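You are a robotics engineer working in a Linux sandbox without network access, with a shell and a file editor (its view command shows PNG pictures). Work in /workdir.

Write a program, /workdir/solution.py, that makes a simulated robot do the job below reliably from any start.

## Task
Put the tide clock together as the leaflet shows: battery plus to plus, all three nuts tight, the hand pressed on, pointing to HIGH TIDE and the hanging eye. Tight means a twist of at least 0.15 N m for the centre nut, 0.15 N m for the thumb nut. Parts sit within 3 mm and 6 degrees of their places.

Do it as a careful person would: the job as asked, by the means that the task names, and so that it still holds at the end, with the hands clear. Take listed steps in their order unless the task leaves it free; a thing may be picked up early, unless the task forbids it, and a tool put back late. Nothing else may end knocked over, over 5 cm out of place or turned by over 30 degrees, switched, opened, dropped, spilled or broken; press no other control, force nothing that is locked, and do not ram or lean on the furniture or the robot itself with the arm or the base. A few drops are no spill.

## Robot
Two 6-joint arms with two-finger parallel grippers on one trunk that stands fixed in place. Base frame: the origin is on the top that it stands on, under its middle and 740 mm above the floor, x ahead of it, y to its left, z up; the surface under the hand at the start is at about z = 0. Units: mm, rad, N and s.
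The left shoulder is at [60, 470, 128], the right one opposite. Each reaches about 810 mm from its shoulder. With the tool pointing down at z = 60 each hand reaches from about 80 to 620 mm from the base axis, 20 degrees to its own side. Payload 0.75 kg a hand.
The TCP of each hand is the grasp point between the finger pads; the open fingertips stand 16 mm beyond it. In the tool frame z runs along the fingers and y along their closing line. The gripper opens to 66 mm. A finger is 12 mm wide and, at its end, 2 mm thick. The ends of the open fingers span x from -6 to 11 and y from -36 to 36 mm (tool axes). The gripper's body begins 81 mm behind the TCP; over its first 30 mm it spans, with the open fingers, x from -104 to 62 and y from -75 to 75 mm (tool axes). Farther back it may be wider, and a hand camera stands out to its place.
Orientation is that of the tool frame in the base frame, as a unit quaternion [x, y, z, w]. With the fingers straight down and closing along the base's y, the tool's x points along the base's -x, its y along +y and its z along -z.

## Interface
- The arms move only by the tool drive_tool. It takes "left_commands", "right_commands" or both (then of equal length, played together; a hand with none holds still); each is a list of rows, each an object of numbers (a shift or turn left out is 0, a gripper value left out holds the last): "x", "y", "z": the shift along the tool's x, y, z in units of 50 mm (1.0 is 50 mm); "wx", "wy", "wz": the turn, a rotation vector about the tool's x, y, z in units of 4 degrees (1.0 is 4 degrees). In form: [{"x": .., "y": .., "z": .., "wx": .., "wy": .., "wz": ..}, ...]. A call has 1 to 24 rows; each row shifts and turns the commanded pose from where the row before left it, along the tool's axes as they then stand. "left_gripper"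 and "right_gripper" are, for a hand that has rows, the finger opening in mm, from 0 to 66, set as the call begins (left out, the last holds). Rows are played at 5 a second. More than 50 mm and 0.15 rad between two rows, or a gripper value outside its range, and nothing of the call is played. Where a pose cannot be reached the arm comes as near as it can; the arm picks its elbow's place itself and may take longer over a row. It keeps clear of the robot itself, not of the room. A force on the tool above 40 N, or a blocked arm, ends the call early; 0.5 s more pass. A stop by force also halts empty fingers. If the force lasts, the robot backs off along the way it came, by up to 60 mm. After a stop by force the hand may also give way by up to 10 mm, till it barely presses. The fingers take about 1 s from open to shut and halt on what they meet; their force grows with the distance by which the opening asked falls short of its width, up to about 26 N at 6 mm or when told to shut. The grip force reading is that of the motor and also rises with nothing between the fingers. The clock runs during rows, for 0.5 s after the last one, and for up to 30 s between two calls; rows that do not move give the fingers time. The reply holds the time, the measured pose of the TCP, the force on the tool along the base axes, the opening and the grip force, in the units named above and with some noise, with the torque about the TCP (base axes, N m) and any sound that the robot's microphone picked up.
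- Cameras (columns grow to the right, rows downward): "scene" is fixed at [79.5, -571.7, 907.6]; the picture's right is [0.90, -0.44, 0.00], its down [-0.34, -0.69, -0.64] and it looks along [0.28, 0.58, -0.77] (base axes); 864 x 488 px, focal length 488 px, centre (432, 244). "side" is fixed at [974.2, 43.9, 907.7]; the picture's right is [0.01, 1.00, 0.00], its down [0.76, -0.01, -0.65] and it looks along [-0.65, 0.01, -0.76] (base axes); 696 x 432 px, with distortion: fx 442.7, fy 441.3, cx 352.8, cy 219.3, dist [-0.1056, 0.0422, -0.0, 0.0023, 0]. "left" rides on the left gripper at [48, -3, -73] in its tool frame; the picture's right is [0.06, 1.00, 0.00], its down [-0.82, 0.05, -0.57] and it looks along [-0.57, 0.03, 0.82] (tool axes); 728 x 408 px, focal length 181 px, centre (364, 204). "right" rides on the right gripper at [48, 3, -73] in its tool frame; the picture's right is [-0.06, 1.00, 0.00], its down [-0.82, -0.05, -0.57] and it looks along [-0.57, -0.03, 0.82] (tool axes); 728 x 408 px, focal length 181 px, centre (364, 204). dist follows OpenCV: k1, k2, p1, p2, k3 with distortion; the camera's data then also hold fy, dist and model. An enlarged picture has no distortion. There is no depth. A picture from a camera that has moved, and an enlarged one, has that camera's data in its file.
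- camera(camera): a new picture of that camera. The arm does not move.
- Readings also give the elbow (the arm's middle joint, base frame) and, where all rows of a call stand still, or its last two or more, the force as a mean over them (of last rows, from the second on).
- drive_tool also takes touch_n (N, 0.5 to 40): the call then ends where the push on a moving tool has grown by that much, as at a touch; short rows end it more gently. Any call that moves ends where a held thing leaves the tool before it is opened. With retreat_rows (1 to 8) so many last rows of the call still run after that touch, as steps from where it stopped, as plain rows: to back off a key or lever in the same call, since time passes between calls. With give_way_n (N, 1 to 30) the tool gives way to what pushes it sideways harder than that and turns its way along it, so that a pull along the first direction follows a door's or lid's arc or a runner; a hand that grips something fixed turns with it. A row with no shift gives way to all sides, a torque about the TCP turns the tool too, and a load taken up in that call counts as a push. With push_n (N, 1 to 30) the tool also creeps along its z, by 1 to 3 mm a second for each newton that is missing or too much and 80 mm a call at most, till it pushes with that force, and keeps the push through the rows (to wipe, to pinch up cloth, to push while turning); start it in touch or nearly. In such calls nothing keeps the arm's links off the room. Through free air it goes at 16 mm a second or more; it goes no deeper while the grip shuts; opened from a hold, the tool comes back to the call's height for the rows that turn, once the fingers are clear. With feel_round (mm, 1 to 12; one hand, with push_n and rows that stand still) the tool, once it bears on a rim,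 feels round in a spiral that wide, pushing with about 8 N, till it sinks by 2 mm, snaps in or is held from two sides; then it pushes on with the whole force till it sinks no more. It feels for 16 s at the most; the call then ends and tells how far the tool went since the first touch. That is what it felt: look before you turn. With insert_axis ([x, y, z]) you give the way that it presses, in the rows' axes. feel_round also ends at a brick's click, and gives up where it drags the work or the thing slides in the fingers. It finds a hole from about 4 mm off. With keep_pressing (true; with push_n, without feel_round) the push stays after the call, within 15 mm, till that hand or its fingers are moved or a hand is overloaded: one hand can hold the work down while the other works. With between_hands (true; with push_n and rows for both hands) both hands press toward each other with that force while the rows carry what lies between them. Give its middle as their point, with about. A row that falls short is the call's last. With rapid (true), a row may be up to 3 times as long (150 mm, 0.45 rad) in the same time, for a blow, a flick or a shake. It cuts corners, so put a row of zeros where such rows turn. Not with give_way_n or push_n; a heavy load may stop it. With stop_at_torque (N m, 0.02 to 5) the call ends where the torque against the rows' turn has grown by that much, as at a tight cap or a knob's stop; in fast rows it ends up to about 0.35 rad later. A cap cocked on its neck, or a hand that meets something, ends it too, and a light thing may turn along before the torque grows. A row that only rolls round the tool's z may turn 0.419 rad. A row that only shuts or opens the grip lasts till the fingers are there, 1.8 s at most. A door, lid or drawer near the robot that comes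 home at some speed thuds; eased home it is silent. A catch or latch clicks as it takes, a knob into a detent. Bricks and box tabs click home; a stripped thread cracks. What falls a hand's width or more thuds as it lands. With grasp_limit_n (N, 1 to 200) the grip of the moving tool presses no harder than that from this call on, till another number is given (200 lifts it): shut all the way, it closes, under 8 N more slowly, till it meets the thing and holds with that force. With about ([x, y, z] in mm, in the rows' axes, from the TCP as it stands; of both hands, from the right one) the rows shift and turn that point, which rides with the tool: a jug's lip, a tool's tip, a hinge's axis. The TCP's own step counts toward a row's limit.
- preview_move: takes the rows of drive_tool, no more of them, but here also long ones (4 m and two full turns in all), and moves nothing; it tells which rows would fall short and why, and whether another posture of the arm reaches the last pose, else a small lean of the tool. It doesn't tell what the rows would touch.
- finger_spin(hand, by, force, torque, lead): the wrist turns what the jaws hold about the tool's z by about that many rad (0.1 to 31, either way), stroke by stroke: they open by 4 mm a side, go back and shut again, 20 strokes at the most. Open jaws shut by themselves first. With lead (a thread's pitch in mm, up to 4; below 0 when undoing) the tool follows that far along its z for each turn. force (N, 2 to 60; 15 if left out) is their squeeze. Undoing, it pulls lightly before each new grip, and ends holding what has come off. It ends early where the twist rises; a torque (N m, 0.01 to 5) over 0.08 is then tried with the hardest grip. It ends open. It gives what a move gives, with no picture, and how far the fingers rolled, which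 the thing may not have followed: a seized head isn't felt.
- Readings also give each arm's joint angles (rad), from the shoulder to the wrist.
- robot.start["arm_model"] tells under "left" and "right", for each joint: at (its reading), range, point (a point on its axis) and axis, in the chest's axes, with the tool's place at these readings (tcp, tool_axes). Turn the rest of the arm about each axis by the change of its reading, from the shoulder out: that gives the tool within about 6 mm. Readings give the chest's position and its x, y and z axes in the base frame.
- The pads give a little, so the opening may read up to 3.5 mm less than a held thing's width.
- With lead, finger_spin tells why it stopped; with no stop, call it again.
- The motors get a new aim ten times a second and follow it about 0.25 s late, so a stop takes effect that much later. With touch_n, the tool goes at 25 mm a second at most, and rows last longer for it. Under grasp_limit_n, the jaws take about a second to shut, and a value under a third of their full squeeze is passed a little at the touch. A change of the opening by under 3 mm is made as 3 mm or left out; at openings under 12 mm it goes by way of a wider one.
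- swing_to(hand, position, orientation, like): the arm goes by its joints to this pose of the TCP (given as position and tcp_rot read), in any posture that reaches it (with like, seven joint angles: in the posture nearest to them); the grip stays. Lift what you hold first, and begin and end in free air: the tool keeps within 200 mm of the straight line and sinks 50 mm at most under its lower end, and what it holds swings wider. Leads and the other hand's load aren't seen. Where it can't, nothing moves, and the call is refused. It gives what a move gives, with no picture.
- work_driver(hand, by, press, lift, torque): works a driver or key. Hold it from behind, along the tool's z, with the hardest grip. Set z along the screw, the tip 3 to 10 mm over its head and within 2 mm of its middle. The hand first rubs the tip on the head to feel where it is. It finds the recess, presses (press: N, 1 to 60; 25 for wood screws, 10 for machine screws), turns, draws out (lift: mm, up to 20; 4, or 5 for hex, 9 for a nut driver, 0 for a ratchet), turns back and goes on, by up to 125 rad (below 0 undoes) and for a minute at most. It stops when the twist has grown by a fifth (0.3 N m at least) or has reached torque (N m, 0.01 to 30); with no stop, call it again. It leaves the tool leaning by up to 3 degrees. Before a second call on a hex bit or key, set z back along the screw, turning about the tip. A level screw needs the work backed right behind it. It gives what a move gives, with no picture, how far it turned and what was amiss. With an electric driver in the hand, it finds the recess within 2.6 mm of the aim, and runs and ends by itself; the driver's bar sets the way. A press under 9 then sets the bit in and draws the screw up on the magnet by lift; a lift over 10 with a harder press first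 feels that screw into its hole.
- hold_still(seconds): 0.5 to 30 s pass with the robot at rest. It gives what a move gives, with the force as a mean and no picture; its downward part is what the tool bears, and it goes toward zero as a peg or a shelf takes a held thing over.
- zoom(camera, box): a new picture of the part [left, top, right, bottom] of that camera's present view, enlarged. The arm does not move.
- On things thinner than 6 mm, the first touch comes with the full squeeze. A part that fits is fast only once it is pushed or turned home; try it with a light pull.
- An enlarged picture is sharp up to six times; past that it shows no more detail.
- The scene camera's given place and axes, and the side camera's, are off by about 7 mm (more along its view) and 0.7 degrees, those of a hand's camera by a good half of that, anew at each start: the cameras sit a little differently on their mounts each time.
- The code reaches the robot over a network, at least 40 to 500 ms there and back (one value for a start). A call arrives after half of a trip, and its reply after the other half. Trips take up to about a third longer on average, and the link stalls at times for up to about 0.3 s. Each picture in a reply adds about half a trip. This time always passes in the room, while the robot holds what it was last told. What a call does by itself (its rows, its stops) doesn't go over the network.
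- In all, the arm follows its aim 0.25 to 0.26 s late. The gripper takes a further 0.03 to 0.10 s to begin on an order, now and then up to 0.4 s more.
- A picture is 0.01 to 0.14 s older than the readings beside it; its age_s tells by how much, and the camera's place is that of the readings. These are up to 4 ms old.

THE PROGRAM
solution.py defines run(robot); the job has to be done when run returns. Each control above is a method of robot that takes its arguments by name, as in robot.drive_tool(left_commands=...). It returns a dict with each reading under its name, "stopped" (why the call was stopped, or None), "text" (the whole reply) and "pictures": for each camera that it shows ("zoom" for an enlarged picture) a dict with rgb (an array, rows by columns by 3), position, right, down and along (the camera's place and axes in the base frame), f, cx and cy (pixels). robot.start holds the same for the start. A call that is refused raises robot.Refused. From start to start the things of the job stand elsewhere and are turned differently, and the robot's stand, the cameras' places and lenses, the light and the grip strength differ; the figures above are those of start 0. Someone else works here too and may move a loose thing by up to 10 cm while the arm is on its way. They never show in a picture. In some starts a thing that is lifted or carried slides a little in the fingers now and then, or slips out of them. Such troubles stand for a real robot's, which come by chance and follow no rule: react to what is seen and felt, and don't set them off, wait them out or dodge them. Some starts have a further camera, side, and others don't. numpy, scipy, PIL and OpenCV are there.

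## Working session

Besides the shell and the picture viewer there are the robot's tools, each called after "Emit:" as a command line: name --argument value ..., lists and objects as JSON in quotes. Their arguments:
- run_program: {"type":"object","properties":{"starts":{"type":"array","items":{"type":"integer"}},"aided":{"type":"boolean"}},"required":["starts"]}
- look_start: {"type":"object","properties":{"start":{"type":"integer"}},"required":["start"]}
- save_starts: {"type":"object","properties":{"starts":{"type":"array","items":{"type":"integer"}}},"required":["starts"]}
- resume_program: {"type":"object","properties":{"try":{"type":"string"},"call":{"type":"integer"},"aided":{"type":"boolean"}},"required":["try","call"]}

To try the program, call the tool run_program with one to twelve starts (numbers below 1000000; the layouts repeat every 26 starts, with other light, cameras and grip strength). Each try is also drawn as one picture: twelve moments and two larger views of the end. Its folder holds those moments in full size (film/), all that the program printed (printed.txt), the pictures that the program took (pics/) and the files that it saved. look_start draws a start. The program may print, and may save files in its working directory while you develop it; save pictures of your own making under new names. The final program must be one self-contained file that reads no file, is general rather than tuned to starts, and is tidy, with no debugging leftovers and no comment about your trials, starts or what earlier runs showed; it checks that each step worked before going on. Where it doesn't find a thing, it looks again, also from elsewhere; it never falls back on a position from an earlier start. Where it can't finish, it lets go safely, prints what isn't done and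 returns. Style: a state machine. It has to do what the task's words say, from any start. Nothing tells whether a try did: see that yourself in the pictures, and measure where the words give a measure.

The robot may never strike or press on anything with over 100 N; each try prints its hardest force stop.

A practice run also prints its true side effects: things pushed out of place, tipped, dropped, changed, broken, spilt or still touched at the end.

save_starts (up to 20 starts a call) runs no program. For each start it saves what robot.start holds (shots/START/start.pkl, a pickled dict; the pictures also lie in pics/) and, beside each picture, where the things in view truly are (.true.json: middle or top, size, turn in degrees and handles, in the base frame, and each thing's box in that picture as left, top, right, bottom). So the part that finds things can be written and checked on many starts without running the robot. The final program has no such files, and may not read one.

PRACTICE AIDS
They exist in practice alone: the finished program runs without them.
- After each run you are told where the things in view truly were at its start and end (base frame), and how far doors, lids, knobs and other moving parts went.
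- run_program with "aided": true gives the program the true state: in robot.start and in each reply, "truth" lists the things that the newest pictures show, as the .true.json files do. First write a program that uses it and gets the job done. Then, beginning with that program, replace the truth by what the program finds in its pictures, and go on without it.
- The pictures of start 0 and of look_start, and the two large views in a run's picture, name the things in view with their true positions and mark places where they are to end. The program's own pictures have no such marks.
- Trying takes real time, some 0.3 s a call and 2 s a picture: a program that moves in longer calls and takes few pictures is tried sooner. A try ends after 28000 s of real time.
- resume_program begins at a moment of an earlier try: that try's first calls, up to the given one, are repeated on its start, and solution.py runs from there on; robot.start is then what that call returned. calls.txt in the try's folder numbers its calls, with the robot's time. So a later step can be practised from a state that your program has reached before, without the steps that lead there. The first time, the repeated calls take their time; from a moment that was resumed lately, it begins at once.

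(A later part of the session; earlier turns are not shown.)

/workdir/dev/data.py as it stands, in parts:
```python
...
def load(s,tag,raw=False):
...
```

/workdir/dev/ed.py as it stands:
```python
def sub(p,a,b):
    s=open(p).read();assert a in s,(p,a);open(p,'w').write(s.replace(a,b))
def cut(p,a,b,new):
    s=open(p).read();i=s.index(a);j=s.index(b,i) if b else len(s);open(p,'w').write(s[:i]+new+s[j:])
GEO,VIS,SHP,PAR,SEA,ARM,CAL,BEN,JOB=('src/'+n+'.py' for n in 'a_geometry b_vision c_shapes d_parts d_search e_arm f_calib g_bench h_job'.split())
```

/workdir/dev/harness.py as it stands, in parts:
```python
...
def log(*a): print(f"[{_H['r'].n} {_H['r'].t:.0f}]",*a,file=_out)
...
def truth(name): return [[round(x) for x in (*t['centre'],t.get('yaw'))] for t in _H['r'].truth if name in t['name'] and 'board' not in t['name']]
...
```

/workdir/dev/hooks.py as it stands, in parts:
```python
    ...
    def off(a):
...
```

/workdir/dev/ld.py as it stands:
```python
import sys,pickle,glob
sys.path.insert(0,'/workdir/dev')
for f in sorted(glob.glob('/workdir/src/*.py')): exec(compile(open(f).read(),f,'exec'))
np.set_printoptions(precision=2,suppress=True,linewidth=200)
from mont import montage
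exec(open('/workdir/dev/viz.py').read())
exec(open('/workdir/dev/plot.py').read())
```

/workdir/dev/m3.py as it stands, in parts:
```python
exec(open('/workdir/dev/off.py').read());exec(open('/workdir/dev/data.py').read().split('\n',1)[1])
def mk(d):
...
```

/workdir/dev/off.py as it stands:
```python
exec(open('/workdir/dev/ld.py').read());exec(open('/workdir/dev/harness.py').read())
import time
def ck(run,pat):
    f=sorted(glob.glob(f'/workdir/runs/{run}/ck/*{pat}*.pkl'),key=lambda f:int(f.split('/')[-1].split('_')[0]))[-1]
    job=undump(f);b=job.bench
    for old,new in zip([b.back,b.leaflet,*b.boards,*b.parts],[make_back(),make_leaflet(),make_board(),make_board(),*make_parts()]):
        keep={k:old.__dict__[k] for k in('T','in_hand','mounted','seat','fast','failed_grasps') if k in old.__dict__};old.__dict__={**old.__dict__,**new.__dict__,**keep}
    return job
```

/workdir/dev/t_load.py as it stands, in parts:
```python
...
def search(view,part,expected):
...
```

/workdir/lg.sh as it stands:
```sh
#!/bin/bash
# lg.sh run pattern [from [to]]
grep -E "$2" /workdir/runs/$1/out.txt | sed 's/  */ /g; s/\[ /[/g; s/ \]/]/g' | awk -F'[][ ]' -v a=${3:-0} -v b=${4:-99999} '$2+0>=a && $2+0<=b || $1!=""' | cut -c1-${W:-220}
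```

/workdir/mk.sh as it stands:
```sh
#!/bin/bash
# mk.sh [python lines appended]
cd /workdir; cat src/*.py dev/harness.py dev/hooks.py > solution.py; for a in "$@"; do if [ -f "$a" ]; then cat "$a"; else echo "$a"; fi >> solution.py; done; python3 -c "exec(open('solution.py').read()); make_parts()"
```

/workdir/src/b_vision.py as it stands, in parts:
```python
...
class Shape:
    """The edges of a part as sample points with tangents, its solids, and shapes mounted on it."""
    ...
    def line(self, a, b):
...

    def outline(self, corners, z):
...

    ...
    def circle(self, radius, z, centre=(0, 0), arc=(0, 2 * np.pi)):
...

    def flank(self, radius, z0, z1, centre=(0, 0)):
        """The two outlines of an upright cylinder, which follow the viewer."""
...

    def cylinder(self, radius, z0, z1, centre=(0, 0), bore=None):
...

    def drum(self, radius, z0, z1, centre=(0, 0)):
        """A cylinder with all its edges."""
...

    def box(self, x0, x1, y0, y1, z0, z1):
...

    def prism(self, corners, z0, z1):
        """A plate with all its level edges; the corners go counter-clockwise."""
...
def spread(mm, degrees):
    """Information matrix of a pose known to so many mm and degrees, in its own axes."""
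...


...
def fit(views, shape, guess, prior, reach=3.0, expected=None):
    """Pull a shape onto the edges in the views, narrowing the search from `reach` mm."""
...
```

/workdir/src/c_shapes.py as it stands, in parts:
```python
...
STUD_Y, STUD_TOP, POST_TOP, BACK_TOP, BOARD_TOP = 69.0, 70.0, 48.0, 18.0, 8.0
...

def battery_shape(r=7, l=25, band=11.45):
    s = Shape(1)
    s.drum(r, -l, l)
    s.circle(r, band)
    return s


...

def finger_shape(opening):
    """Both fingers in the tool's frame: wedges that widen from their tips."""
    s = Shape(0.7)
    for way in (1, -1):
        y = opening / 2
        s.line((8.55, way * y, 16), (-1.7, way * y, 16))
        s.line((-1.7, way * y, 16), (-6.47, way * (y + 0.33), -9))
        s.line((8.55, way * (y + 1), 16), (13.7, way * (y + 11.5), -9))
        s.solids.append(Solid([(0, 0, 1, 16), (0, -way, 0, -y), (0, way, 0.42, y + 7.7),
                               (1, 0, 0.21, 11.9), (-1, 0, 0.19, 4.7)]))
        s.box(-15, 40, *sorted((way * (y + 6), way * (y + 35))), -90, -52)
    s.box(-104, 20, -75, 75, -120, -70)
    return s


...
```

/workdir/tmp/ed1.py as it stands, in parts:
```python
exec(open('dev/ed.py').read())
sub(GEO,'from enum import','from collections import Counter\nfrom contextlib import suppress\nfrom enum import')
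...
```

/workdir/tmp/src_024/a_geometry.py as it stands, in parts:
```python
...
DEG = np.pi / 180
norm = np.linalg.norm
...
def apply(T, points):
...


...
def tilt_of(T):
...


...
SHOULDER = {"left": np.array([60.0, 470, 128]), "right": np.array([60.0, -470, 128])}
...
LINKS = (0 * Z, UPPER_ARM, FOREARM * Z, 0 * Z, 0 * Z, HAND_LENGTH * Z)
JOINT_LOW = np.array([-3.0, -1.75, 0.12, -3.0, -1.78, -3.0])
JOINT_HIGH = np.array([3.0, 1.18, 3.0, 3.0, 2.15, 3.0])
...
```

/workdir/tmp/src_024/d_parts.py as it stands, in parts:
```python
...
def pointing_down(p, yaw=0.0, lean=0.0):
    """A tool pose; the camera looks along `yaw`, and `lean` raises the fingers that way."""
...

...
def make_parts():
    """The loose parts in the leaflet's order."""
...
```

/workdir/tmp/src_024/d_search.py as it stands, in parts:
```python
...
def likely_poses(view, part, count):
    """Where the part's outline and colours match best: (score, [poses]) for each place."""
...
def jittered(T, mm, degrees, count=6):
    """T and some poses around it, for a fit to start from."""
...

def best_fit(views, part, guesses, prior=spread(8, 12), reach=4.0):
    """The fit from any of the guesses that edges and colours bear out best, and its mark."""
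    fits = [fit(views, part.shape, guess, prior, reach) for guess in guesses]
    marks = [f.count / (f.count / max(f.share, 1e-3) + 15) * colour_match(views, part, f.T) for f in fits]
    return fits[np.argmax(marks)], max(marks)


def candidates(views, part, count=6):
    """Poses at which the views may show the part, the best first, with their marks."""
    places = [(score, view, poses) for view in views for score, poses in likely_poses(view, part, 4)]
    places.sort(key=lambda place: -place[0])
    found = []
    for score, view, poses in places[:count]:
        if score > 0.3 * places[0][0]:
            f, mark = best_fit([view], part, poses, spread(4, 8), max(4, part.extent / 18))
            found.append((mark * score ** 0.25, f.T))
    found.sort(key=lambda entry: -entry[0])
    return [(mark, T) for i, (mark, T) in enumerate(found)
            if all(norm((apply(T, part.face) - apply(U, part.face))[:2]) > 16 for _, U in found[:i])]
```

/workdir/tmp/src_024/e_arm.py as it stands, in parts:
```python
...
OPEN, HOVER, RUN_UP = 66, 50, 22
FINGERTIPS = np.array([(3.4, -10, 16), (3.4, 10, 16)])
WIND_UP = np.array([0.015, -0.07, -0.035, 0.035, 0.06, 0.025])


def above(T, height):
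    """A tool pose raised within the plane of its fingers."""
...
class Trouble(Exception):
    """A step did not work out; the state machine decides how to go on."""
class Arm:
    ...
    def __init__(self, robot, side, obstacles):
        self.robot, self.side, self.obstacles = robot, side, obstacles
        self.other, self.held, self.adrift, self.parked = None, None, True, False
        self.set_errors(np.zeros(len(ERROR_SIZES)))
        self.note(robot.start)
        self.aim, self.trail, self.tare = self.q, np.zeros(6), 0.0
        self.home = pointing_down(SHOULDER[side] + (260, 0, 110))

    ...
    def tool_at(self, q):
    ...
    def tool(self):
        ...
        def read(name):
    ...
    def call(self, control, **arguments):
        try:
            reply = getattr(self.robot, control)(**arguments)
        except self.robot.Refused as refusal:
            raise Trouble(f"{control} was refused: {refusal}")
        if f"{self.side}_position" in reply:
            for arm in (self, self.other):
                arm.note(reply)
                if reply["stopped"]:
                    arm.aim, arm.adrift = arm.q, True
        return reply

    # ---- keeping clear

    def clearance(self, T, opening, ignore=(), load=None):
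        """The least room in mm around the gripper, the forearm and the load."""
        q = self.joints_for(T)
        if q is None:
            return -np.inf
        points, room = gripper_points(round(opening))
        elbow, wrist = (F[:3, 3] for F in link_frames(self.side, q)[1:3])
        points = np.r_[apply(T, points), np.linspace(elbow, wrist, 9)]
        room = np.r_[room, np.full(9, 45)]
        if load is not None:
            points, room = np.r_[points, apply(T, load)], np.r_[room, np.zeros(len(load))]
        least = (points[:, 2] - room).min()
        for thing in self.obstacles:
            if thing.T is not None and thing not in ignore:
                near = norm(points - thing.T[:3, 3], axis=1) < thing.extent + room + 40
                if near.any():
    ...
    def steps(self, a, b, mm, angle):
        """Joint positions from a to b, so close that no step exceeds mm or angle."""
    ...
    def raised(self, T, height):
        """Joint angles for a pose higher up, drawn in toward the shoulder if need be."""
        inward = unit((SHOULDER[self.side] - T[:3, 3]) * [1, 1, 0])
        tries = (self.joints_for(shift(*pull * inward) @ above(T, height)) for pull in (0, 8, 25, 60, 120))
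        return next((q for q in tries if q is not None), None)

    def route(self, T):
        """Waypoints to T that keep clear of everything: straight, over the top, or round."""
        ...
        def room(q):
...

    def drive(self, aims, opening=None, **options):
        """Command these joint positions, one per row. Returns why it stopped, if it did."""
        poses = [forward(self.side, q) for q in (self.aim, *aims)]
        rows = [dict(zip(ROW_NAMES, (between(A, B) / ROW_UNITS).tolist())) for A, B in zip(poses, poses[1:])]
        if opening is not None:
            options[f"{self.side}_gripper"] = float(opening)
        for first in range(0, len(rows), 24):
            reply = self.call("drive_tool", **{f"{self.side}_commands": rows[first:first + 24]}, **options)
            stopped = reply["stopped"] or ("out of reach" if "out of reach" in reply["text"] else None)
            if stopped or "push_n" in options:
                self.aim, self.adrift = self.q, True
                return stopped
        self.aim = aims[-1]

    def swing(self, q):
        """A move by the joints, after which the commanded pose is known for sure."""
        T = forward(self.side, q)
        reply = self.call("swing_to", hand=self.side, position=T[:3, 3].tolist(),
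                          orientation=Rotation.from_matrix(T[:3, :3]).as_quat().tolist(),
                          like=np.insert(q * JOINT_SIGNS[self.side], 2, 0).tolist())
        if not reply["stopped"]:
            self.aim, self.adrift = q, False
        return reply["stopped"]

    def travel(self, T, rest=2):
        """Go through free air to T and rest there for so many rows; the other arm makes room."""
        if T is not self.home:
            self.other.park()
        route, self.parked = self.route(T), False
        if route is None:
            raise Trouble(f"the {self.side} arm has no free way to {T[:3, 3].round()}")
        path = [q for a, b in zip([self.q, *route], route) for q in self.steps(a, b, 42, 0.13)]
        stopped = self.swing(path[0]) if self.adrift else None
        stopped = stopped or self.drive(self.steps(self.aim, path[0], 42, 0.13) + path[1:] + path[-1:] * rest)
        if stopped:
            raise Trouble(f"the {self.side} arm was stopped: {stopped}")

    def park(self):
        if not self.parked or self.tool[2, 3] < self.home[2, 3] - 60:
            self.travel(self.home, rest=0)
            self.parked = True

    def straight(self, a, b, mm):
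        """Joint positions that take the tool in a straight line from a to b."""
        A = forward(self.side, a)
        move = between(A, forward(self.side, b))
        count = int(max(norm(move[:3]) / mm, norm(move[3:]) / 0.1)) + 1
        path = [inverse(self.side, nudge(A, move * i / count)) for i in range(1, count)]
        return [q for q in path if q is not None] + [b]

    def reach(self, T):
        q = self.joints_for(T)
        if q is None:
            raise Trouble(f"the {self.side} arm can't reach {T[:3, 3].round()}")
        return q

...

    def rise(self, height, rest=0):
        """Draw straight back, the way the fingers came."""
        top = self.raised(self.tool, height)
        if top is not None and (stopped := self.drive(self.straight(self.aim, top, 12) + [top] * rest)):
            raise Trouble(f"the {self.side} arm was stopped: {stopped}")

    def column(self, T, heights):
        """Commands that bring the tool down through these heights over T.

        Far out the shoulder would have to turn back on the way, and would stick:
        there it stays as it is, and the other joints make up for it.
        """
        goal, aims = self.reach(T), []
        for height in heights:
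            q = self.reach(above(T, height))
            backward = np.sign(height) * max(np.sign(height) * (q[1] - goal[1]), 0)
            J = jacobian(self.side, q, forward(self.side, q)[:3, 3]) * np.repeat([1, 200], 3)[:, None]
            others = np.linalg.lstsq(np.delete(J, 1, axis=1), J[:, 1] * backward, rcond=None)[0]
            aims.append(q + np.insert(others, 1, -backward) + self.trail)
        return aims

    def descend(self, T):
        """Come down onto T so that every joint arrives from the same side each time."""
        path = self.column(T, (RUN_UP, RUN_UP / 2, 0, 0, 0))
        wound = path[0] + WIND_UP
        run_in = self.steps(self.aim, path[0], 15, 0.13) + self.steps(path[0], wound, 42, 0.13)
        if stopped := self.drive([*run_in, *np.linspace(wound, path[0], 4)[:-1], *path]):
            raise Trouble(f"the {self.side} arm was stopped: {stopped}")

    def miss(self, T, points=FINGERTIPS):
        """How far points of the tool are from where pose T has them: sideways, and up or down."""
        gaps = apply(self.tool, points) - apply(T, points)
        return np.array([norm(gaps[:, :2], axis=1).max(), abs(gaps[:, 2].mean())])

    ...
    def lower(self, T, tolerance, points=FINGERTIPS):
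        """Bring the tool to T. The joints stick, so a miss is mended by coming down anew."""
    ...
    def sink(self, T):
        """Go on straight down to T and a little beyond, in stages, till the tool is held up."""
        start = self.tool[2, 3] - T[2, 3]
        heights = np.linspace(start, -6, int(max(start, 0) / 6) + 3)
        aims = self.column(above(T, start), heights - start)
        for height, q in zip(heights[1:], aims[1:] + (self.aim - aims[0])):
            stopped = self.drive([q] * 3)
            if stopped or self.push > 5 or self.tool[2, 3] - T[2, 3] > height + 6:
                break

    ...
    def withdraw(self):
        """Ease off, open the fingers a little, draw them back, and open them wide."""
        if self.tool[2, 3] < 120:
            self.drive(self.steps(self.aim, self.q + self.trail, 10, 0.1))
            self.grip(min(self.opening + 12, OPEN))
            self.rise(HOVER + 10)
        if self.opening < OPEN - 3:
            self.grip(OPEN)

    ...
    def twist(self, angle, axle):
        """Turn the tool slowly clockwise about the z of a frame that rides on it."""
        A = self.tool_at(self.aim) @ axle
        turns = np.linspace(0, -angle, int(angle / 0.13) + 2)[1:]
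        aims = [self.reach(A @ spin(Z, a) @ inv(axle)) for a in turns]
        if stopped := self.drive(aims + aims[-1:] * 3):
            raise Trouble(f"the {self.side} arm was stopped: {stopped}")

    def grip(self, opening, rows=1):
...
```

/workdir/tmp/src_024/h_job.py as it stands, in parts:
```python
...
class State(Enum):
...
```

```bash
cd /workdir && python3 - <<'EOF'
exec(open('dev/ed.py').read())
cut(SHP,'def battery_shape','def finger_shape','''def battery_shape():
    s = Shape(1)
    s.drum(7, -25, 25)
    s.circle(7, 11.45)
    return s


def movement_shape():
    s = Shape(1.5)
    corners = [(-13, -22), (31, -22), (31, 22), (-13, 22)]
    s.prism(corners, 0, 19.5)
    for corner in corners:
        s.line((*corner, 0), (*corner, 19.5))
    s.spacing = 0.8
    for radius, z0, z1, ridge in ((3.76, 24.5, 38, 30), (2.78, 39.5, 43, 43), (1.6, 43, 49, 49)):
        s.flank(radius, z0, z1)
        s.cylinder(radius, 0, z1)
        s.circle(radius, ridge)
    return s


def dial_shape():
    s = Shape(3)
    for radius in (49, 45.75, 32.2):
        s.circle(radius, 3.2)
    s.cylinder(49, 0, 3.2)
    s.spacing = 0.8
    s.drum(10.5, 3.2, 11)
    s.circle(4.25, 11)
    s.outline([(45.7, 6.8), (32.1, 0), (45.7, -6.8), (45.7, 6.8)], 3.2)
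    return s


def nut_shape(radius, height, bore):
    s = Shape(0.8)
    s.circle(radius, height)
    s.circle(bore, height)
    s.flank(radius + 0.1, 1, height)
    s.cylinder(radius, 0, height)
    s.spacing = 1.6
    s.circle(radius, 0.8)
    return s


def hand_shape():
    s = Shape(0.8)
    s.drum(7, 0, 9.8)
    s.prism([(6, -3.87), (39.9, -0.66), (39.9, 0.66), (6, 3.87)], 0.3, 1.75)
    s.prism([(-15.95, -4.92), (-6, -3.17), (-6, 3.17), (-15.95, 4.92)], 0.3, 1.75)
    return s


def rim_shape():
    s = Shape(3)
    for radius, z in ((50.9, 38), (50.9, 0.8), (54, 0.8)):
        s.circle(radius, z)
    s.cylinder(54, 0.8, 38, bore=50.9)
    s.cylinder(54.6, 37, 38, bore=50.9)
    for way in (1, -1):
        angle, ear = way * np.pi / 2, (0, way * STUD_Y)
        s.spacing = 3
        s.circle(54.6, 38, arc=(angle + 0.2, angle + np.pi - 0.2))
        s.spacing = 1
        s.circle(3.4, 38, ear)
        s.cylinder(10.05, 30.3, 38, ear, 3.4)
        s.box(-8.85, 8.85, *sorted((way * 52, way * 64)), 30.3, 38)
        for z in (30.3, 38):
            s.circle(10.05, z, ear, (angle - 2.1, angle + 2.1))
            for x in (-8.85, 8.85):
                s.line((x, way * 55, z), (x, way * 62, z))
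    return s


''')
EOF
cat dev/x3.py; cat > dev/x4.py <<'EOF'
def EXPERIMENT(job):
    arm=job.bench.arms[1];arm.other.parked=True
    for reach,lean,yaw in ((260,0,0),(400,0,0),(520,0,1.5),(570,0,0),(630,.35,0)):
        T=pointing_down(SHOULDER['right']*[1,1,0]+[reach*.985,-reach*.17,65],yaw-.17,lean)
        arm.travel(above(T,50))
        for lead in (np.zeros(6),np.array([0,-.03,-.015,0,.012,0]),np.array([0,-.04,-.02,0,0,0])):
            arm.lower(T,(3,3));T0=arm.tool;row=[]
            aims=arm.column(T,(0,6,12,20,30,45))
            for q in aims:
                arm.drive([q+lead]*2);d=apply(arm.tool,16*Z)-apply(T0,16*Z);row.append(f"({d[0]:.1f} {d[1]:.1f} {d[2]:.1f})")
            log('RISE',reach,lead[1],*row,'trail',(arm.trail*1e3).round(),'lag',((arm.aim-arm.q)*1e3).round())
    job.state=State.END
EOF
./mk.sh dev/x4.py
```

```text
RESUME='/workdir/runs/021_start28/ck/304_INSERT_rim.pkl'
def EXPERIMENT(job):
    global ROWS
    b,p,a=job.bench,job.part,job.plan.arm
    def trial(a,T,tag,n=5):
        global ROWS
        for ROWS in (3,6,12):
            a.trail=np.zeros(6);E=[];Q=[]
            for i in range(n):
                Arm.descend(a,T);E.append(np.r_[apply(a.tool,(0,0,16))-apply(T,(0,0,16)),between(T,a.tool)[5]/DEG]);Q.append((a.q-a.aim)*1e3)
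            log('RES',tag,ROWS,'mean',np.mean(E,0),'sd',np.std(E,0),'lag',np.mean(Q,0).round(),np.std(Q,0).round(1))
    goal=b.back.T@p.seat@inv(p.in_hand)
    a.travel(above(a.tool,0)@np.eye(4)) if 0 else None
    a.drive(a.steps(a.aim,a.reach(a.home),30,.1));a.parked=True;a.home=shift(z=-50)@a.home;a=a.other
    for r,az in ((250,-1.2),(450,-1.4),(530,-1.4),(575,-1.3)):
        T=pointing_down(SHOULDER['left']*[1,1,0]+(r*np.cos(az),r*np.sin(az),75),az)
        a.travel(above(T,45));log('RES',a.q);trial(a,T,r)
    job.state=State.END
```

Emit:
run_program --starts '[26,27]'

```text
start 26: the program ran to its end; ended at 179 s after 124 calls; force stops 0; side effects: none; picture: runs/025_start26/film.png
truly, at the start (base frame, mm): tide clock back middle [344.0, 102.0, 35.0], turned -88.0 degrees; clock movement middle [254.0, 509.0, 30.0], turned -166.0 degrees; tide dial middle [385.0, 340.0, 26.0], turned -90.0 degrees; porthole rim middle [360.0, -149.0, 27.0], turned -180.0 degrees; battery middle [348.0, 264.0, 15.0], turned 18.0 degrees; centre nut middle [357.0, -56.0, 14.0], turned 81.0 degrees; clock hand middle [527.0, 487.0, 6.0], turned -89.0 degrees; thumb nut middle [182.0, -159.0, 7.0], turned -150.0 degrees; thumb nut middle [198.0, -306.0, 15.0], turned 95.0 degrees; movement board middle [335.0, 360.0, 10.0], turned -90.0 degrees; porthole board middle [323.0, -188.0, 4.0], turned -93.0 degrees; tide clock leaflet middle [593.0, 115.0, 133.0], turned -86.0 degrees
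truly, at the end (base frame, mm): tide clock back middle [344.0, 102.0, 35.0], turned -88.0 degrees; clock movement middle [254.0, 509.0, 30.0], turned -166.0 degrees; tide dial middle [385.0, 340.0, 26.0], turned -90.0 degrees; porthole rim middle [360.0, -149.0, 27.0], turned -180.0 degrees; battery middle [348.0, 264.0, 15.0], turned 18.0 degrees; centre nut middle [357.0, -56.0, 14.0], turned 81.0 degrees; clock hand middle [527.0, 487.0, 6.0], turned -89.0 degrees; thumb nut middle [182.0, -159.0, 7.0], turned -150.0 degrees; thumb nut middle [198.0, -306.0, 15.0], turned 95.0 degrees; toy piano key C5 middle [832.0, -399.0, 119.0], slid to -0.0 (shut 0.0, open 8.0); toy piano key D5 middle [860.0, -399.0, 119.0], slid to -0.0 (shut 0.0, open 8.0); toy piano key E5 middle [888.0, -399.0, 119.0], slid to -0.0 (shut 0.0, open 8.0); toy piano key C5 sharp middle [846.0, -358.0, 125.0], slid to -0.0 (shut 0.0, open 8.0); toy piano key D5 sharp middle [874.0, -358.0, 125.0], slid to -0.0 (shut 0.0, open 8.0); toy piano key F5 middle [916.0, -399.0, 119.0], slid to -0.0 (shut 0.0, open 8.0); movement board middle [335.0, 360.0, 10.0], turned -90.0 degrees
truly, parts that move: toy piano key C5 sharp slides from 0 (shut) to 8 (open) mm: -0 at the start, -0 to -0 on the way, -0 at the end; toy piano key E5 slides from 0 (shut) to 8 (open) mm: -0 at the start, -0 to -0 on the way, -0 at the end; toy piano key D5 sharp slides from 0 (shut) to 8 (open) mm: -0 at the start, -0 to -0 on the way, -0 at the end; toy piano key F5 slides from 0 (shut) to 8 (open) mm: -0 at the start, -0 to -0 on the way, -0 at the end; toy piano key G5 slides from 0 (shut) to 8 (open) mm: -0 at the start, -0 to -0 on the way, -0 at the end; toy piano key F5 sharp slides from 0 (shut) to 8 (open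) mm: -0 at the start, -0 to -0 on the way, -0 at the end; toy piano key C5 slides from 0 (shut) to 8 (open) mm: -0 at the start, -0 to -0 on the way, -0 at the end; toy piano key D5 slides from 0 (shut) to 8 (open) mm: -0 at the start, -0 to -0 on the way, -0 at the end
calls 124 t 179 END None

start 27: the program ran to its end; ended at 178 s after 124 calls; force stops 0; side effects: none; picture: runs/025_start27/film.png
truly, at the start (base frame, mm): tide clock back middle [265.0, 37.0, 35.0], turned -91.0 degrees; clock movement middle [318.0, 473.0, 31.0], turned -133.0 degrees; tide dial middle [343.0, 306.0, 26.0], turned -92.0 degrees; porthole rim middle [325.0, -165.0, 27.0], turned 146.0 degrees; battery middle [114.0, 243.0, 7.0], turned -57.0 degrees; centre nut middle [41.0, -72.0, 6.0], turned -162.0 degrees; clock hand middle [344.0, 195.0, 14.0], turned 97.0 degrees; thumb nut middle [90.0, -157.0, 7.0], turned -13.0 degrees; thumb nut middle [159.0, -167.0, 15.0], turned -91.0 degrees; porthole board middle [285.0, -210.0, 4.0], turned -90.0 degrees; tide clock leaflet middle [550.0, 50.0, 133.0], turned -90.0 degrees; movement board middle [294.0, 328.0, 10.0], turned -92.0 degrees
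truly, at the end (base frame, mm): tide clock back middle [265.0, 37.0, 35.0], turned -91.0 degrees; clock movement middle [318.0, 473.0, 31.0], turned -133.0 degrees; tide dial middle [343.0, 306.0, 26.0], turned -92.0 degrees; porthole rim middle [325.0, -165.0, 27.0], turned 146.0 degrees; battery middle [114.0, 243.0, 7.0], turned -57.0 degrees; centre nut middle [41.0, -72.0, 6.0], turned -162.0 degrees; clock hand middle [344.0, 195.0, 14.0], turned 97.0 degrees; thumb nut middle [90.0, -157.0, 7.0], turned -13.0 degrees; thumb nut middle [159.0, -167.0, 15.0], turned -91.0 degrees; toy piano key C5 middle [782.0, -449.0, 119.0], slid to -0.0 (shut 0.0, open 8.0); toy piano key D5 middle [810.0, -449.0, 119.0], slid to -0.0 (shut 0.0, open 8.0); toy piano key E5 middle [838.0, -449.0, 119.0], slid to -0.0 (shut 0.0, open 8.0); toy piano key C5 sharp middle [796.0, -408.0, 125.0], slid to -0.0 (shut 0.0, open 8.0); toy piano key D5 sharp middle [824.0, -408.0, 125.0], slid to -0.0 (shut 0.0, open 8.0); toy piano key F5 middle [866.0, -449.0, 119.0], slid to -0.0 (shut 0.0, open 8.0); toy piano key G5 middle [894.0, -449.0, 119.0], slid to -0.0 (shut 0.0, open 8.0)
truly, parts that move: toy piano key C5 slides from 0 (shut) to 8 (open) mm: -0 at the start, -0 to -0 on the way, -0 at the end; toy piano key C5 sharp slides from 0 (shut) to 8 (open) mm: -0 at the start, -0 to -0 on the way, -0 at the end; toy piano key D5 slides from 0 (shut) to 8 (open) mm: -0 at the start, -0 to -0 on the way, -0 at the end; toy piano key D5 sharp slides from 0 (shut) to 8 (open) mm: -0 at the start, -0 to -0 on the way, -0 at the end; toy piano key E5 slides from 0 (shut) to 8 (open) mm: -0 at the start, -0 to -0 on the way, -0 at the end; toy piano key F5 slides from 0 (shut) to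 8 (open) mm: -0 at the start, -0 to -0 on the way, -0 at the end; toy piano key G5 slides from 0 (shut) to 8 (open) mm: -0 at the start, -0 to -0 on the way, -0 at the end
calls 124 t 178 END None
```

```bash
cd /workdir && for s in 26 27; do W=250 ./lg.sh 025_start$s RISE | cut -d' ' -f4-; echo; done
```

```text
260 0.0 (-0.3 0.0 -0.2) (-2.7 0.3 -0.3) (-5.8 0.9 1.6) (-5.6 0.7 9.6) (-5.2 1.0 18.5) (-5.5 1.0 33.6) trail [-3. -1. 6. -2. -9. -7.] lag [3. -22. -18. -4. 4. 3.]
260 -0.03 (-0.8 -0.4 0.9) (-1.1 -0.4 6.9) (0.1 -0.6 12.9) (0.5 -0.7 21.0) (-0.2 -0.7 31.2) (-0.1 -0.6 46.2) trail [-0. 6. -1. -4. -5. -4.] lag [-5. -25. -11. 2. -0. -5.]
260 -0.04 (4.5 -1.3 5.4) (4.3 -1.5 11.2) (4.6 -1.5 16.2) (4.4 -1.6 24.5) (3.7 -1.5 33.8) (3.9 -2.0 49.0) trail [-0. 7. -0. -5. -5. -0.] lag [-1. -28. -12. -0. 3. 1.]
400 0.0 (-0.2 0.0 -0.3) (-2.4 0.2 -0.3) (-4.1 0.5 1.7) (-4.2 0.5 5.7) (-4.6 0.4 12.0) (-3.8 0.4 26.6) trail [-2. -1. 2. 0. -7. -3.] lag [-3. -37. -15. 0. 4. -4.]
400 -0.03 (-0.9 -0.8 0.4) (-1.4 -0.3 3.0) (-1.5 -0.8 9.3) (-1.8 -0.8 17.1) (-1.6 -1.0 27.1) (-1.2 -1.1 42.8) trail [-1. -1. 5. -9. -7. 1.] lag [-1. -33. -16. -1. 4. 0.]
400 -0.04 (3.0 -2.2 2.7) (4.2 -2.1 8.5) (3.6 -2.3 14.4) (4.3 -2.3 22.0) (3.8 -2.2 31.8) (4.8 -2.5 47.9) trail [-2. 2. 1. -6. -6. -4.] lag [-1. -39. -10. -1. 4. -3.]
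520 0.0 (-0.2 0.0 -0.4) (-1.8 0.4 -0.5) (-3.4 0.6 1.6) (-3.4 0.5 5.8) (-4.1 0.4 11.4) (-4.8 0.5 20.9) trail [-4. -7. 4. -6. -8. -3.] lag [-2. -40. -18. -5. 4. -1.]
520 -0.03 (1.1 -1.4 5.0) (-0.2 -1.3 5.3) (-0.3 -1.5 9.5) (-1.5 -1.1 13.2) (-1.2 -1.4 22.0) (-0.8 -1.6 37.9) trail [-4. -7. 4. -6. -8. -3.] lag [2. -50. -9. -2. -1. 0.]
520 -0.04 (3.6 -2.0 3.9) (4.0 -2.3 7.3) (3.0 -2.0 12.3) (2.8 -2.0 20.0) (2.3 -2.2 29.4) (3.6 -2.4 45.0) trail [-1. -7. 3. -5. -7. -1.] lag [-1. -55. -1. 2. -5. -3.]
570 0.0 (-0.1 -0.1 -0.4) (-0.9 -0.5 1.7) (-1.8 -0.4 4.6) (-1.6 -0.4 11.2) (-0.8 -0.6 23.1) (-2.1 -0.7 33.7) trail [-1. -3. -10. -5. 0. -3.] lag [0. -17. -21. -6. 5. -4.]
570 -0.03 (1.2 -0.2 5.7) (0.6 -0.4 10.3) (-0.4 -0.2 13.0) (-0.0 -0.4 21.9) (-0.5 -0.3 31.5) (-0.6 -0.4 44.0) trail [1. -5. -5. -5. -3. -1.] lag [-1. -46. -3. -3. -6. -1.]
570 -0.04 (4.8 -1.8 8.7) (5.3 -1.8 15.0) (4.5 -1.8 19.1) (4.5 -1.7 27.7) (3.1 -1.6 32.5) (2.6 -1.5 46.0) trail [-1. -3. -8. -3. -4. -1.] lag [-2. -54. -5. -3. -3. -2.]
630 0.0 (-0.1 0.0 -0.5) (-1.1 -0.1 -1.2) (-2.2 0.2 0.5) (-2.3 -0.1 6.2) (-2.8 0.3 12.7) (-2.9 -0.0 24.8) trail [-1. -3. -8. -3. -4. -1.] lag [-1. -28. -19. -3. 2. -7.]
630 -0.03 (-0.9 -0.2 2.1) (-1.6 0.2 4.4) (-1.5 -0.1 9.3) (-1.9 0.0 12.0) (-2.0 -0.0 20.3) (-0.4 -0.4 38.0) trail [-2. -5. -6. -1. -2. -8.] lag [-1. -53. -7. -2. -2. -3.]
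630 -0.04 (5.2 -2.2 9.1) (5.5 -2.6 13.2) (4.7 -2.6 15.7) (4.5 -2.4 22.2) (4.4 -2.4 30.4) (4.6 -2.6 46.3) trail [-2. -9. 2. -5. -9. -5.] lag [-2. -56. -2. -3. -7. -0.]

260 0.0 (-0.3 0.0 -0.2) (-3.1 0.6 -0.1) (-6.9 1.2 1.2) (-6.5 0.8 8.9) (-6.3 0.8 18.9) (-5.2 0.9 33.5) trail [-4. -0. 4. -0. -4. -2.] lag [-0. -24. -15. -4. 6. -3.]
260 -0.03 (-0.4 -0.1 1.1) (-1.2 -0.1 6.7) (-1.1 -0.0 12.1) (-1.8 -0.1 20.9) (-1.3 0.1 30.8) (-1.4 -0.0 46.1) trail [0. -3. 6. -1. -9. 3.] lag [0. -24. -12. -4. 0. 3.]
260 -0.04 (2.2 -0.7 5.0) (4.4 -0.9 11.6) (4.7 -1.1 18.2) (3.9 -0.9 26.0) (3.7 -0.9 36.0) (3.2 -1.1 51.4) trail [-3. 3. 1. 2. -4. -4.] lag [-1. -22. -12. 4. -1. -3.]
400 0.0 (-0.3 -0.0 -0.3) (-2.6 0.5 -0.5) (-5.8 1.1 0.0) (-5.9 0.9 4.0) (-6.2 1.1 11.9) (-5.4 0.9 27.3) trail [-1. -0. -1. -2. -1. -1.] lag [-1. -33. -15. -2. 2. -3.]
400 -0.03 (-1.5 -0.2 0.1) (-1.7 -0.3 4.4) (-2.3 -0.7 10.0) (-1.8 -0.7 18.1) (-2.1 -0.8 28.4) (-1.7 -0.9 43.1) trail [-2. -2. 3. -4. -8. -4.] lag [-1. -38. -11. -1. -2. -5.]
400 -0.04 (2.6 -1.0 4.0) (3.6 -1.2 10.1) (3.6 -1.1 17.1) (3.2 -1.1 24.1) (3.2 -1.0 34.3) (2.6 -1.0 49.3) trail [-3. 0. 1. 2. -7. -4.] lag [-1. -35. -13. 0. 0. -4.]
520 0.0 (-0.2 -0.1 -0.5) (-2.7 0.3 -0.7) (-4.5 0.1 0.7) (-5.8 0.4 4.4) (-6.1 0.3 10.6) (-6.0 0.1 21.5) trail [-1. -4. -2. -4. -2. -2.] lag [-2. -36. -24. -0. 9. -0.]
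520 -0.03 (-0.2 -1.0 2.5) (-1.1 -0.9 3.1) (-1.5 -0.9 7.3) (-2.0 -1.0 14.5) (-1.4 -0.9 24.6) (-1.6 -0.8 40.2) trail [-1. -4. -2. -4. -2. -2.] lag [-0. -45. -15. -1. 4. -3.]
520 -0.04 (2.2 -1.2 1.8) (1.7 -1.0 6.7) (1.8 -1.2 12.9) (1.7 -1.1 20.8) (1.2 -1.1 30.5) (1.6 -1.3 45.7) trail [-3. -7. 1. 0. -2. -5.] lag [-1. -46. -15. 3. 4. 3.]
570 0.0 (-0.1 0.0 -0.4) (-1.6 0.3 1.5) (-1.8 0.2 6.1) (-1.8 0.1 14.6) (-1.5 -0.3 25.8) (-2.4 -0.8 38.7) trail [-1. 4. -32. -5. 18. -4.] lag [-0. -10. -19. -2. 6. -3.]
570 -0.03 (-1.5 0.2 -0.7) (-1.3 -0.2 6.7) (-0.9 -0.2 13.6) (-0.2 -0.5 24.6) (-1.6 -0.3 33.4) (-2.1 -0.1 45.1) trail [-0. 4. -22. -3. 12. -1.] lag [-1. -36. -21. -1. 6. -4.]
570 -0.04 (4.4 -1.4 8.9) (2.5 -1.2 10.4) (2.3 -1.2 15.7) (2.9 -1.4 27.2) (2.7 -1.5 41.1) (2.2 -1.3 57.8) trail [-3. -2. -17. -1. 9. -5.] lag [-1. -39. 4. -2. -8. -4.]
630 0.0 (-0.1 -0.1 -0.4) (-1.9 0.1 -0.9) (-3.1 -0.1 1.4) (-3.5 0.2 6.4) (-3.8 0.3 14.3) (-3.4 -0.2 30.2) trail [-3. -2. -17. -1. 9. -5.] lag [-2. -24. -15. -1. -1. -0.]
630 -0.03 (-0.5 -0.7 2.2) (-0.9 -0.5 4.4) (-1.4 -0.6 8.1) (-1.7 -0.6 14.0) (-2.1 -0.6 22.7) (-1.3 -0.8 40.9) trail [-1. -9. -4. -6. -3. 2.] lag [-1. -45. -17. -3. 2. 1.]
630 -0.04 (3.6 -1.3 7.2) (3.2 -1.5 11.3) (3.0 -1.5 16.0) (2.0 -1.2 20.5) (2.8 -1.7 32.8) (2.1 -1.7 47.4) trail [-4. -2. -11. -1. -1. -4.] lag [-1. -48. -20. 0. 1. -3.]
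```

```bash
cd /workdir && cat > dev/s_sink.py <<'EOF'
import re,sys,glob,numpy as np
np.set_printoptions(precision=1,suppress=True)
for f in sorted(glob.glob(f'runs/{sys.argv[1]}_*/out.txt')):
    L=open(f).read().split('\n');part=''
    for i,l in enumerate(L):
        if '=====' in l: part=l.split()[4];st=l.split()[3]
        if 'stage0 off' in l and st=='INSERT':
            g=lambda l:np.array(re.search(r'off \[([^]]*)\]',l).group(1).split(),float)
            S=[g(l)]
            for m in L[i+1:]:
                if 'stage sink' in m: S.append(g(m))
                elif '<' not in m: break
            print(f[14:16],l.split()[0][1:],part,S[0][:3],'1st',(S[1]-S[0])[:3],'end',S[-1][:3])
EOF
python3 dev/s_sink.py 024 | sed 's/  */ /g'
```

```text
26 93 battery [-0. 0. 15.2] 1st [-0.3 0.6 -5.4] end [-0.2 0. 3.4]
26 155 movement [0.1 0.6 8.5] 1st [ 0. -0.5 -4.4] end [-0.3 -0.5 2.5]
26 168 movement [-0.4 0. 9. ] 1st [ 0.1 -0.5 -4.8] end [-0.5 -0.4 -0.4]
26 200 dial [-0.3 -0.1 33.7] 1st [-0.8 -0.4 -6.2] end [-1.2 -1.2 -0.5]
26 263 centrenut [-0.1 0. 22.2] 1st [ 0.2 -0.3 -5. ] end [ 0.4 -1.6 7.1]
26 413 hand [ 0.7 0.2 11.1] 1st [ 0.2 -0.8 -2.5] end [ 0.9 -0.6 8.6]
26 428 hand [-0.2 0.9 10.7] 1st [-0.8 -1.3 -3.6] end [-0.9 -0.8 2.9]
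26 491 rim [ 0.3 0.1 27.3] 1st [ 0.5 0.8 -5.7] end [ 1.1 1.8 18.9]
26 515 rim [-1.2 0.1 28.4] 1st [ 1.2 0. -5.1] end [ 0.3 0.8 19.9]
26 543 rim [-0.5 -0.8 27.8] 1st [ 0.9 0.3 -6.5] end [ 0.8 -0.2 20.2]
27 94 battery [-0.1 0.5 13.7] 1st [-0.5 -0.5 -4.7] end [-0.5 0. 4.1]
27 149 movement [0.4 0.3 7.7] 1st [ 0. -0.7 -4.1] end [ 0.6 -0.6 0.3]
27 180 dial [ 0.3 0.4 33. ] 1st [ 0.2 -0.2 -4.9] end [ 0.7 -1.4 -0.3]
27 244 centrenut [ 0.1 0.2 23.3] 1st [ 0.2 -0.2 -6.6] end [ 0.2 -0.1 7.2]
27 345 hand [-0.4 0. 10.5] 1st [ 0.7 -1.2 -3.6] end [ 0.3 -1.2 6.9]
27 355 hand [ 0. -0. 9.7] 1st [ 0.3 -0. -5.4] end [ 0.7 -0.4 1.1]
27 425 rim [ 1. -0.3 26.2] 1st [ 0.3 0.5 -4.9] end [ 1.4 1.4 -1.3]
27 463 thumbnut [ 0.1 -0.4 17.5] 1st [-0.1 -0.2 -4.4] end [-0.1 -0.2 6.4]
27 571 thumbnut [-0. -0.4 17.5] 1st [ 0.2 -0.1 -4.2] end [ 0.6 -0.7 11.6]
28 101 battery [-0.1 -0.4 14.1] 1st [ 0.1 -0.6 -5.6] end [ 0. -0.7 7. ]
28 165 movement [ 0.2 -0.3 7.9] 1st [-0.2 0.2 -3.9] end [ 0.6 0.2 -0.3]
28 211 dial [ 0.1 0.5 32.2] 1st [-0.1 -0.4 -4.9] end [-0.3 -0.6 -0.3]
28 251 centrenut [-0.3 0.1 21.7] 1st [ 0.4 -0.9 -4.6] end [ 1.4 -1.3 6.4]
28 368 hand [-0.2 0.1 11.4] 1st [ 0.3 -0.5 -4.3] end [ 0.2 -0.4 6.5]
28 378 hand [-0.4 0.1 10.3] 1st [ 0.3 -1. -3.1] end [-0.1 -0.9 7.1]
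28 387 hand [ 1. -0.1 10.3] 1st [-0.1 -0.4 -3. ] end [ 0.9 -0.5 7.3]
28 396 hand [-1.2 0.1 10.1] 1st [ 0.7 0.1 -3.3] end [-0.4 0.1 6.8]
28 405 hand [-0.6 0.8 9.7] 1st [ 0.2 0.1 -5.1] end [-0. 0.1 2.6]
28 467 rim [-0. 0.2 28.3] 1st [ 0.5 0.4 -5.2] end [ 0.5 1.7 -0.2]
28 529 thumbnut [-0.1 -0.4 17.9] 1st [ 0. -0.4 -4.2] end [ 0.4 -0.7 11.9]
28 682 thumbnut [ 0.2 0.3 17.4] 1st [-0.5 0.3 -4.3] end [0.2 0.7 5.7]
29 95 battery [ 0.1 0.5 14.1] 1st [ 0.2 -0.6 -5.5] end [-0. -0.1 -1.3]
29 156 movement [ 0.1 -0.4 8.3] 1st [ 0.3 -0.5 -4.4] end [ 0.2 -0.9 -0.3]
29 189 dial [ 0.1 -0.1 33.1] 1st [ 0. -0.4 -5.7] end [ 0.6 -0.9 -0.3]
29 225 centrenut [ 0.2 -0.2 22.2] 1st [-0.7 0.2 -5.6] end [-0. -1.4 6.8]
29 362 hand [-0.5 0.2 11.1] 1st [ 0.4 -0.6 -6.7] end [ 0.1 -0.7 1.4]
29 427 rim [-0.2 -0.2 27.2] 1st [ 0. -0.2 -5.1] end [0.6 0.3 0.5]
```

```bash
cd /workdir && python3 - <<'EOF'
exec(open('dev/ed.py').read())
sub(GEO,'JOINT_LOW = np.array([-3.0, -1.75, 0.12,','JOINT_LOW = np.array([-3.0, -1.75, 0.33,')
sub(ARM,'''WIND_UP = np.array([0.015, -0.07, -0.035, 0.035, 0.06, 0.025])
''','''WIND_UP = np.array([0.015, -0.07, -0.035, 0.035, 0.06, 0.025])      # takes every joint past its slack
LIFT = np.array([0, -0.036, -0.016, 0, 0.009, 0])                   # how the joints lag on the way up
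CREEP = np.array([0, 0, 0, 0, 0.003, 0])                            # and in a slow descent
''')
sub(ARM,'self.aim, self.trail, self.tare = self.q, np.zeros(6), 0.0','self.aim, self.trail, self.tare, self.heard = self.q, np.zeros(6), 0.0, ""')
sub(ARM,'''        if f"{self.side}_position" in reply:
''','''        self.heard += str(reply.get("heard") or "")
        if f"{self.side}_position" in reply:
''')
sub(ARM,'for pull in (0, 8, 25, 60, 120))','for pull in range(0, 130, 3))')
cut(ARM,'''            if stopped or "push_n" in options:''','''    def swing(self''','''            if stopped:
                self.aim, self.adrift = self.q, True
                return stopped
        self.aim = aims[-1]

    def move(self, aims):
        if stopped := self.drive(aims):
            raise Trouble(f"the {self.side} arm was stopped: {stopped}")

''')
sub(ARM,'def drive(self, aims, opening=None, **options):','def drive(self, aims, opening=None):')
sub(ARM,'''        if opening is not None:
            options[f"{self.side}_gripper"] = float(opening)
''','''        options = {} if opening is None else {f"{self.side}_gripper": float(opening)}
''')
cut(ARM,'''        if not reply["stopped"]:
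            self.aim, self.adrift = q, False''','''    def park(self''','''        if reply["stopped"]:
            raise Trouble(f"the {self.side} arm was stopped: {reply['stopped']}")
        self.aim, self.adrift = q, False

    def travel(self, T, rest=2):
        """Go through free air to T and rest there for so many rows; the other arm makes room."""
        if T is not self.home:
            self.other.park()
        route, self.parked = self.route(T), False
        if route is None:
            raise Trouble(f"the {self.side} arm has no free way to {T[:3, 3].round()}")
        path = [q + LIFT for a, b in zip([self.q, *route], route) for q in self.steps(a, b, 42, 0.13)]
        if self.adrift:
            self.swing(path[0])
        self.move(self.steps(self.aim, path[0], 42, 0.13) + path[1:] + path[-1:] * rest)

    def hover(self, T, height):
        top = self.raised(T, height)
        self.travel(T if top is None else self.tool_at(top), rest=4)

''')
cut(ARM,'    def straight(self','    def reach(self','')
cut(ARM,'    def rise(self','    def column(self','''    def rise(self, height, rest=2):
        """Draw straight back, the way the fingers came."""
        start, path = self.tool, [self.aim]
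        for stage in np.linspace(0, height, int(height / 14) + 2):
            if (q := self.raised(start, stage)) is not None:
                path += self.steps(path[-1], q + self.trail + LIFT, 42, 0.13)
        self.move(path[1:] + path[-1:] * rest)
        if self.tool[2, 3] < start[2, 3] + height - 25:
            raise Trouble(f"the {self.side} hand doesn't come free")

''')
sub(ARM,'''            q = self.reach(above(T, height))
''','''            q = self.raised(T, height)
''')
cut(ARM,'''        run_in = self.steps(self.aim, path[0], 15, 0.13)''','''    def miss(self''','''        stops = [self.aim, self.q + LIFT, path[0] + LIFT, wound]
        run_in = [q for a, b, mm in zip(stops, stops[1:], (42, 20, 42)) for q in self.steps(a, b, mm, 0.13)]
        self.move([*run_in, *np.linspace(wound, path[0], 4)[:-1], *path])

''')
sub(ARM,'aims[1:] + (self.aim - aims[0])):','aims[1:] + (self.aim - aims[0] + CREEP)):')
sub(ARM,'self.grip(min(self.opening + 12, OPEN))','self.grip(min(self.opening + 11, OPEN))')
sub(ARM,'''        if stopped := self.drive(aims + aims[-1:] * 3):
            raise Trouble(f"the {self.side} arm was stopped: {stopped}")
''','''        self.move(aims + aims[-1:] * 3)
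''')
sub(ARM,'turns = np.linspace(0, -angle, int(angle / 0.13) + 2)[1:]','turns = np.linspace(0, -angle, int(abs(angle) / 0.13) + 2)[1:]')
sub(SEA,'def best_fit(views, part, guesses, prior=spread(8, 12), reach=4.0):','def best_fit(views, part, guesses, prior=spread(8, 12)):')
sub(SEA,'fits = [fit(views, part.shape, guess, prior, reach) for guess in guesses]','fits = [fit(views, part.shape, guess, prior, max(4, part.extent / 16)) for guess in guesses]')
sub(SEA,'poses, spread(4, 8), max(4, part.extent / 18))','poses, spread(4, 8))')
EOF
W=200 ./lg.sh 024_start28 '.' 622 650 | head -40
```

```text
[622 1151] inspect thumb nut [277.4 27.95 55.8 173.16 0.] marks [0.77 0.77] [[288, 32, 62, 122], [476, -155, 9, -35]] off [-0.08 -0.09 0.1 0. 0. -3.41] [[299, 100, 35, -93]]
[622 1151] ===== CHECK thumbnut cpu 122
[622 1151] ===== CHOOSE thumbnut cpu 122
[622 1151] ===== LOCATE thumbnut cpu 122
[627 1165] inspect thumb nut [460.85 -160.44 6.09 85.75 23.74] marks [0.57 0.58] [[288, 32, 62, 122], [476, -155, 9, -35]]
[627 1165] ===== CHECK thumbnut cpu 124
[627 1165] ===== PLAN_PICK thumbnut cpu 124
[627 1165] plan thumb nut relay 2.55 right lean -10 38.94 [162. 4. -0.8 -90. 0.]
[627 1165] ===== PICK thumbnut cpu 127
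[629 1174] glance thumb nut True 0.86 140 [0.38 -2.34 -2.38 0.07 0.11 -0.]
[630 1176] grip 39 38.6
[631 1179] descend right [-0.77 2.34 2.59 0.3 -0.22 0.36] F [2.4 1.7 1.6]
[632 1181] descend right [0.65 0.34 -1.72 -0.22 -0.04 -0.16] F [3.8 -0.1 9.3]
[633 1184] descend right [-0.08 0.77 -1.8 0. 0.26 0.05] F [5.5 0.3 12.7]
[634 1187] descend right [0.07 -0.44 -1.41 -0.06 -0.01 0.35] F [3.7 -0.8 12.6]
[635 1190] descend right [0.11 0.44 -1.75 -0.08 -0.08 -0.] F [4.6 -0.4 13.9]
[635 1190] TROUBLE the right hand met something
[635 1190] ===== RECOVER thumbnut cpu 127
[637 1193] grip 50 49.4
[639 1196] grip 66 65.9
[639 1196] ===== CHOOSE thumbnut cpu 127
[639 1196] ===== LOCATE thumbnut cpu 127
[644 1210] inspect thumb nut [461.7 -160.06 3.61 1.29 22.17] marks [0.62 0.66] [[288, 32, 62, 122], [476, -155, 9, -35]]
[644 1210] ===== CHECK thumbnut cpu 129
[644 1210] ===== PLAN_PICK thumbnut cpu 129
[644 1210] plan thumb nut relay 2.44 right lean -10 38.94 [162. 4. -0.8 -135. 0.]
[644 1210] ===== PICK thumbnut cpu 132
[647 1225] glance thumb nut True 0.95 150 [0.89 0.64 -0.08 -0.12 0.41 -0.]
[648 1226] grip 39 39.1
[649 1229] descend right [1.37 2.41 3.74 -0.28 -0.68 0.19] F [3. 0.7 1.2]
[650 1232] descend right [-0.52 -0.76 -0.81 -0.07 0.28 0.09] F [2.1 1.1 2.]
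```

```bash
cd /workdir && cat > dev/t_nut.py <<'EOF'
exec(open('/workdir/dev/off.py').read());exec(open('/workdir/dev/data.py').read().split('\n',1)[1])
parts={p.name:p for p in make_parts()}
for s in range(26,38):
    row=[]
    for name in('centre nut','thumb nut'):
        V,tr,arms=load(s,name)
        for tag in sorted({v.tag for v in V}):
            W=[v for v in V if v.tag==tag];t=W[-1].truth
            if len(W)<2 or norm(np.subtract(W[0].truth['centre'],t['centre']))>2: continue
            r=[]
            for p in (parts['centre nut'],parts['thumb nut']):
                G=[T for v in W for _,poses in likely_poses(v,p,1) for T in poses]
                f,_=best_fit(W,p,G);f,m=best_fit(W,p,jittered(f.T,2,6));r.append((m,f.share,norm(apply(f.T,p.face/2)-t['centre']),tilt_of(f.T)/DEG))
            a,b=r if name[0]=='c' else r[::-1]
            row.append(f"{name[0]} t{t['tilt']:.0f}/{a[3]:.0f} e{a[2]:.0f} {a[0]:.2f}/{b[0]:.2f} sh {a[1]:.2f}/{b[1]:.2f} |")
    print(s,*row)
EOF
python3 dev/t_nut.py
```

```text
26 c t0/0 e2 0.81/0.50 sh 0.84/0.60 | t t0/1 e2 0.71/0.27 sh 0.74/0.28 | t t0/0 e2 0.78/0.29 sh 0.81/0.31 |
27 t t0/1 e1 0.74/0.20 sh 0.77/0.39 | t t0/0 e1 0.76/0.34 sh 0.79/0.36 |
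28 c t0/2 e1 0.73/0.43 sh 0.77/0.52 | t t0/0 e1 0.78/0.26 sh 0.81/0.49 | t t21/22 e2 0.63/0.24 sh 0.65/0.26 |
29 c t0/1 e111 0.01/0.01 sh 0.13/0.12 | t t36/36 e3 0.72/0.10 sh 0.75/0.10 | t t0/0 e3 0.75/0.52 sh 0.78/0.55 |
30 c t49/58 e3 0.31/0.23 sh 0.32/0.32 | t t0/0 e1 0.72/0.78 sh 0.75/0.83 |
31 c t46/46 e1 0.63/0.36 sh 0.76/0.37 | t t0/2 e3 0.66/0.22 sh 0.69/0.48 | t t0/0 e1 0.80/0.35 sh 0.84/0.37 |
32 c t0/0 e1 0.80/0.10 sh 0.84/0.51 | t t0/2 e1 0.71/0.14 sh 0.74/0.32 | t t0/3 e5 0.69/0.56 sh 0.72/0.59 |
33 c t0/0 e1 0.81/0.38 sh 0.85/0.58 | t t48/48 e3 0.62/0.18 sh 0.65/0.20 | t t0/1 e3 0.79/0.12 sh 0.82/0.12 |
34 c t0/1 e2 0.76/0.34 sh 0.80/0.46 | t t0/0 e1 0.76/0.14 sh 0.79/0.15 | t t0/0 e2 0.78/0.08 sh 0.81/0.38 |
35 c t0/0 e1 0.82/0.18 sh 0.86/0.48 | t t0/0 e2 0.78/0.14 sh 0.82/0.29 | t t0/0 e2 0.79/0.11 sh 0.82/0.26 |
36 c t0/1 e2 0.81/0.36 sh 0.85/0.44 | t t39/39 e2 0.65/0.18 sh 0.68/0.19 | t t26/25 e1 0.63/0.10 sh 0.66/0.11 |
37 c t0/0 e1 0.83/0.37 sh 0.86/0.57 | t t23/24 e1 0.68/0.32 sh 0.71/0.34 | t t0/0 e1 0.79/0.36 sh 0.82/0.38 |
```

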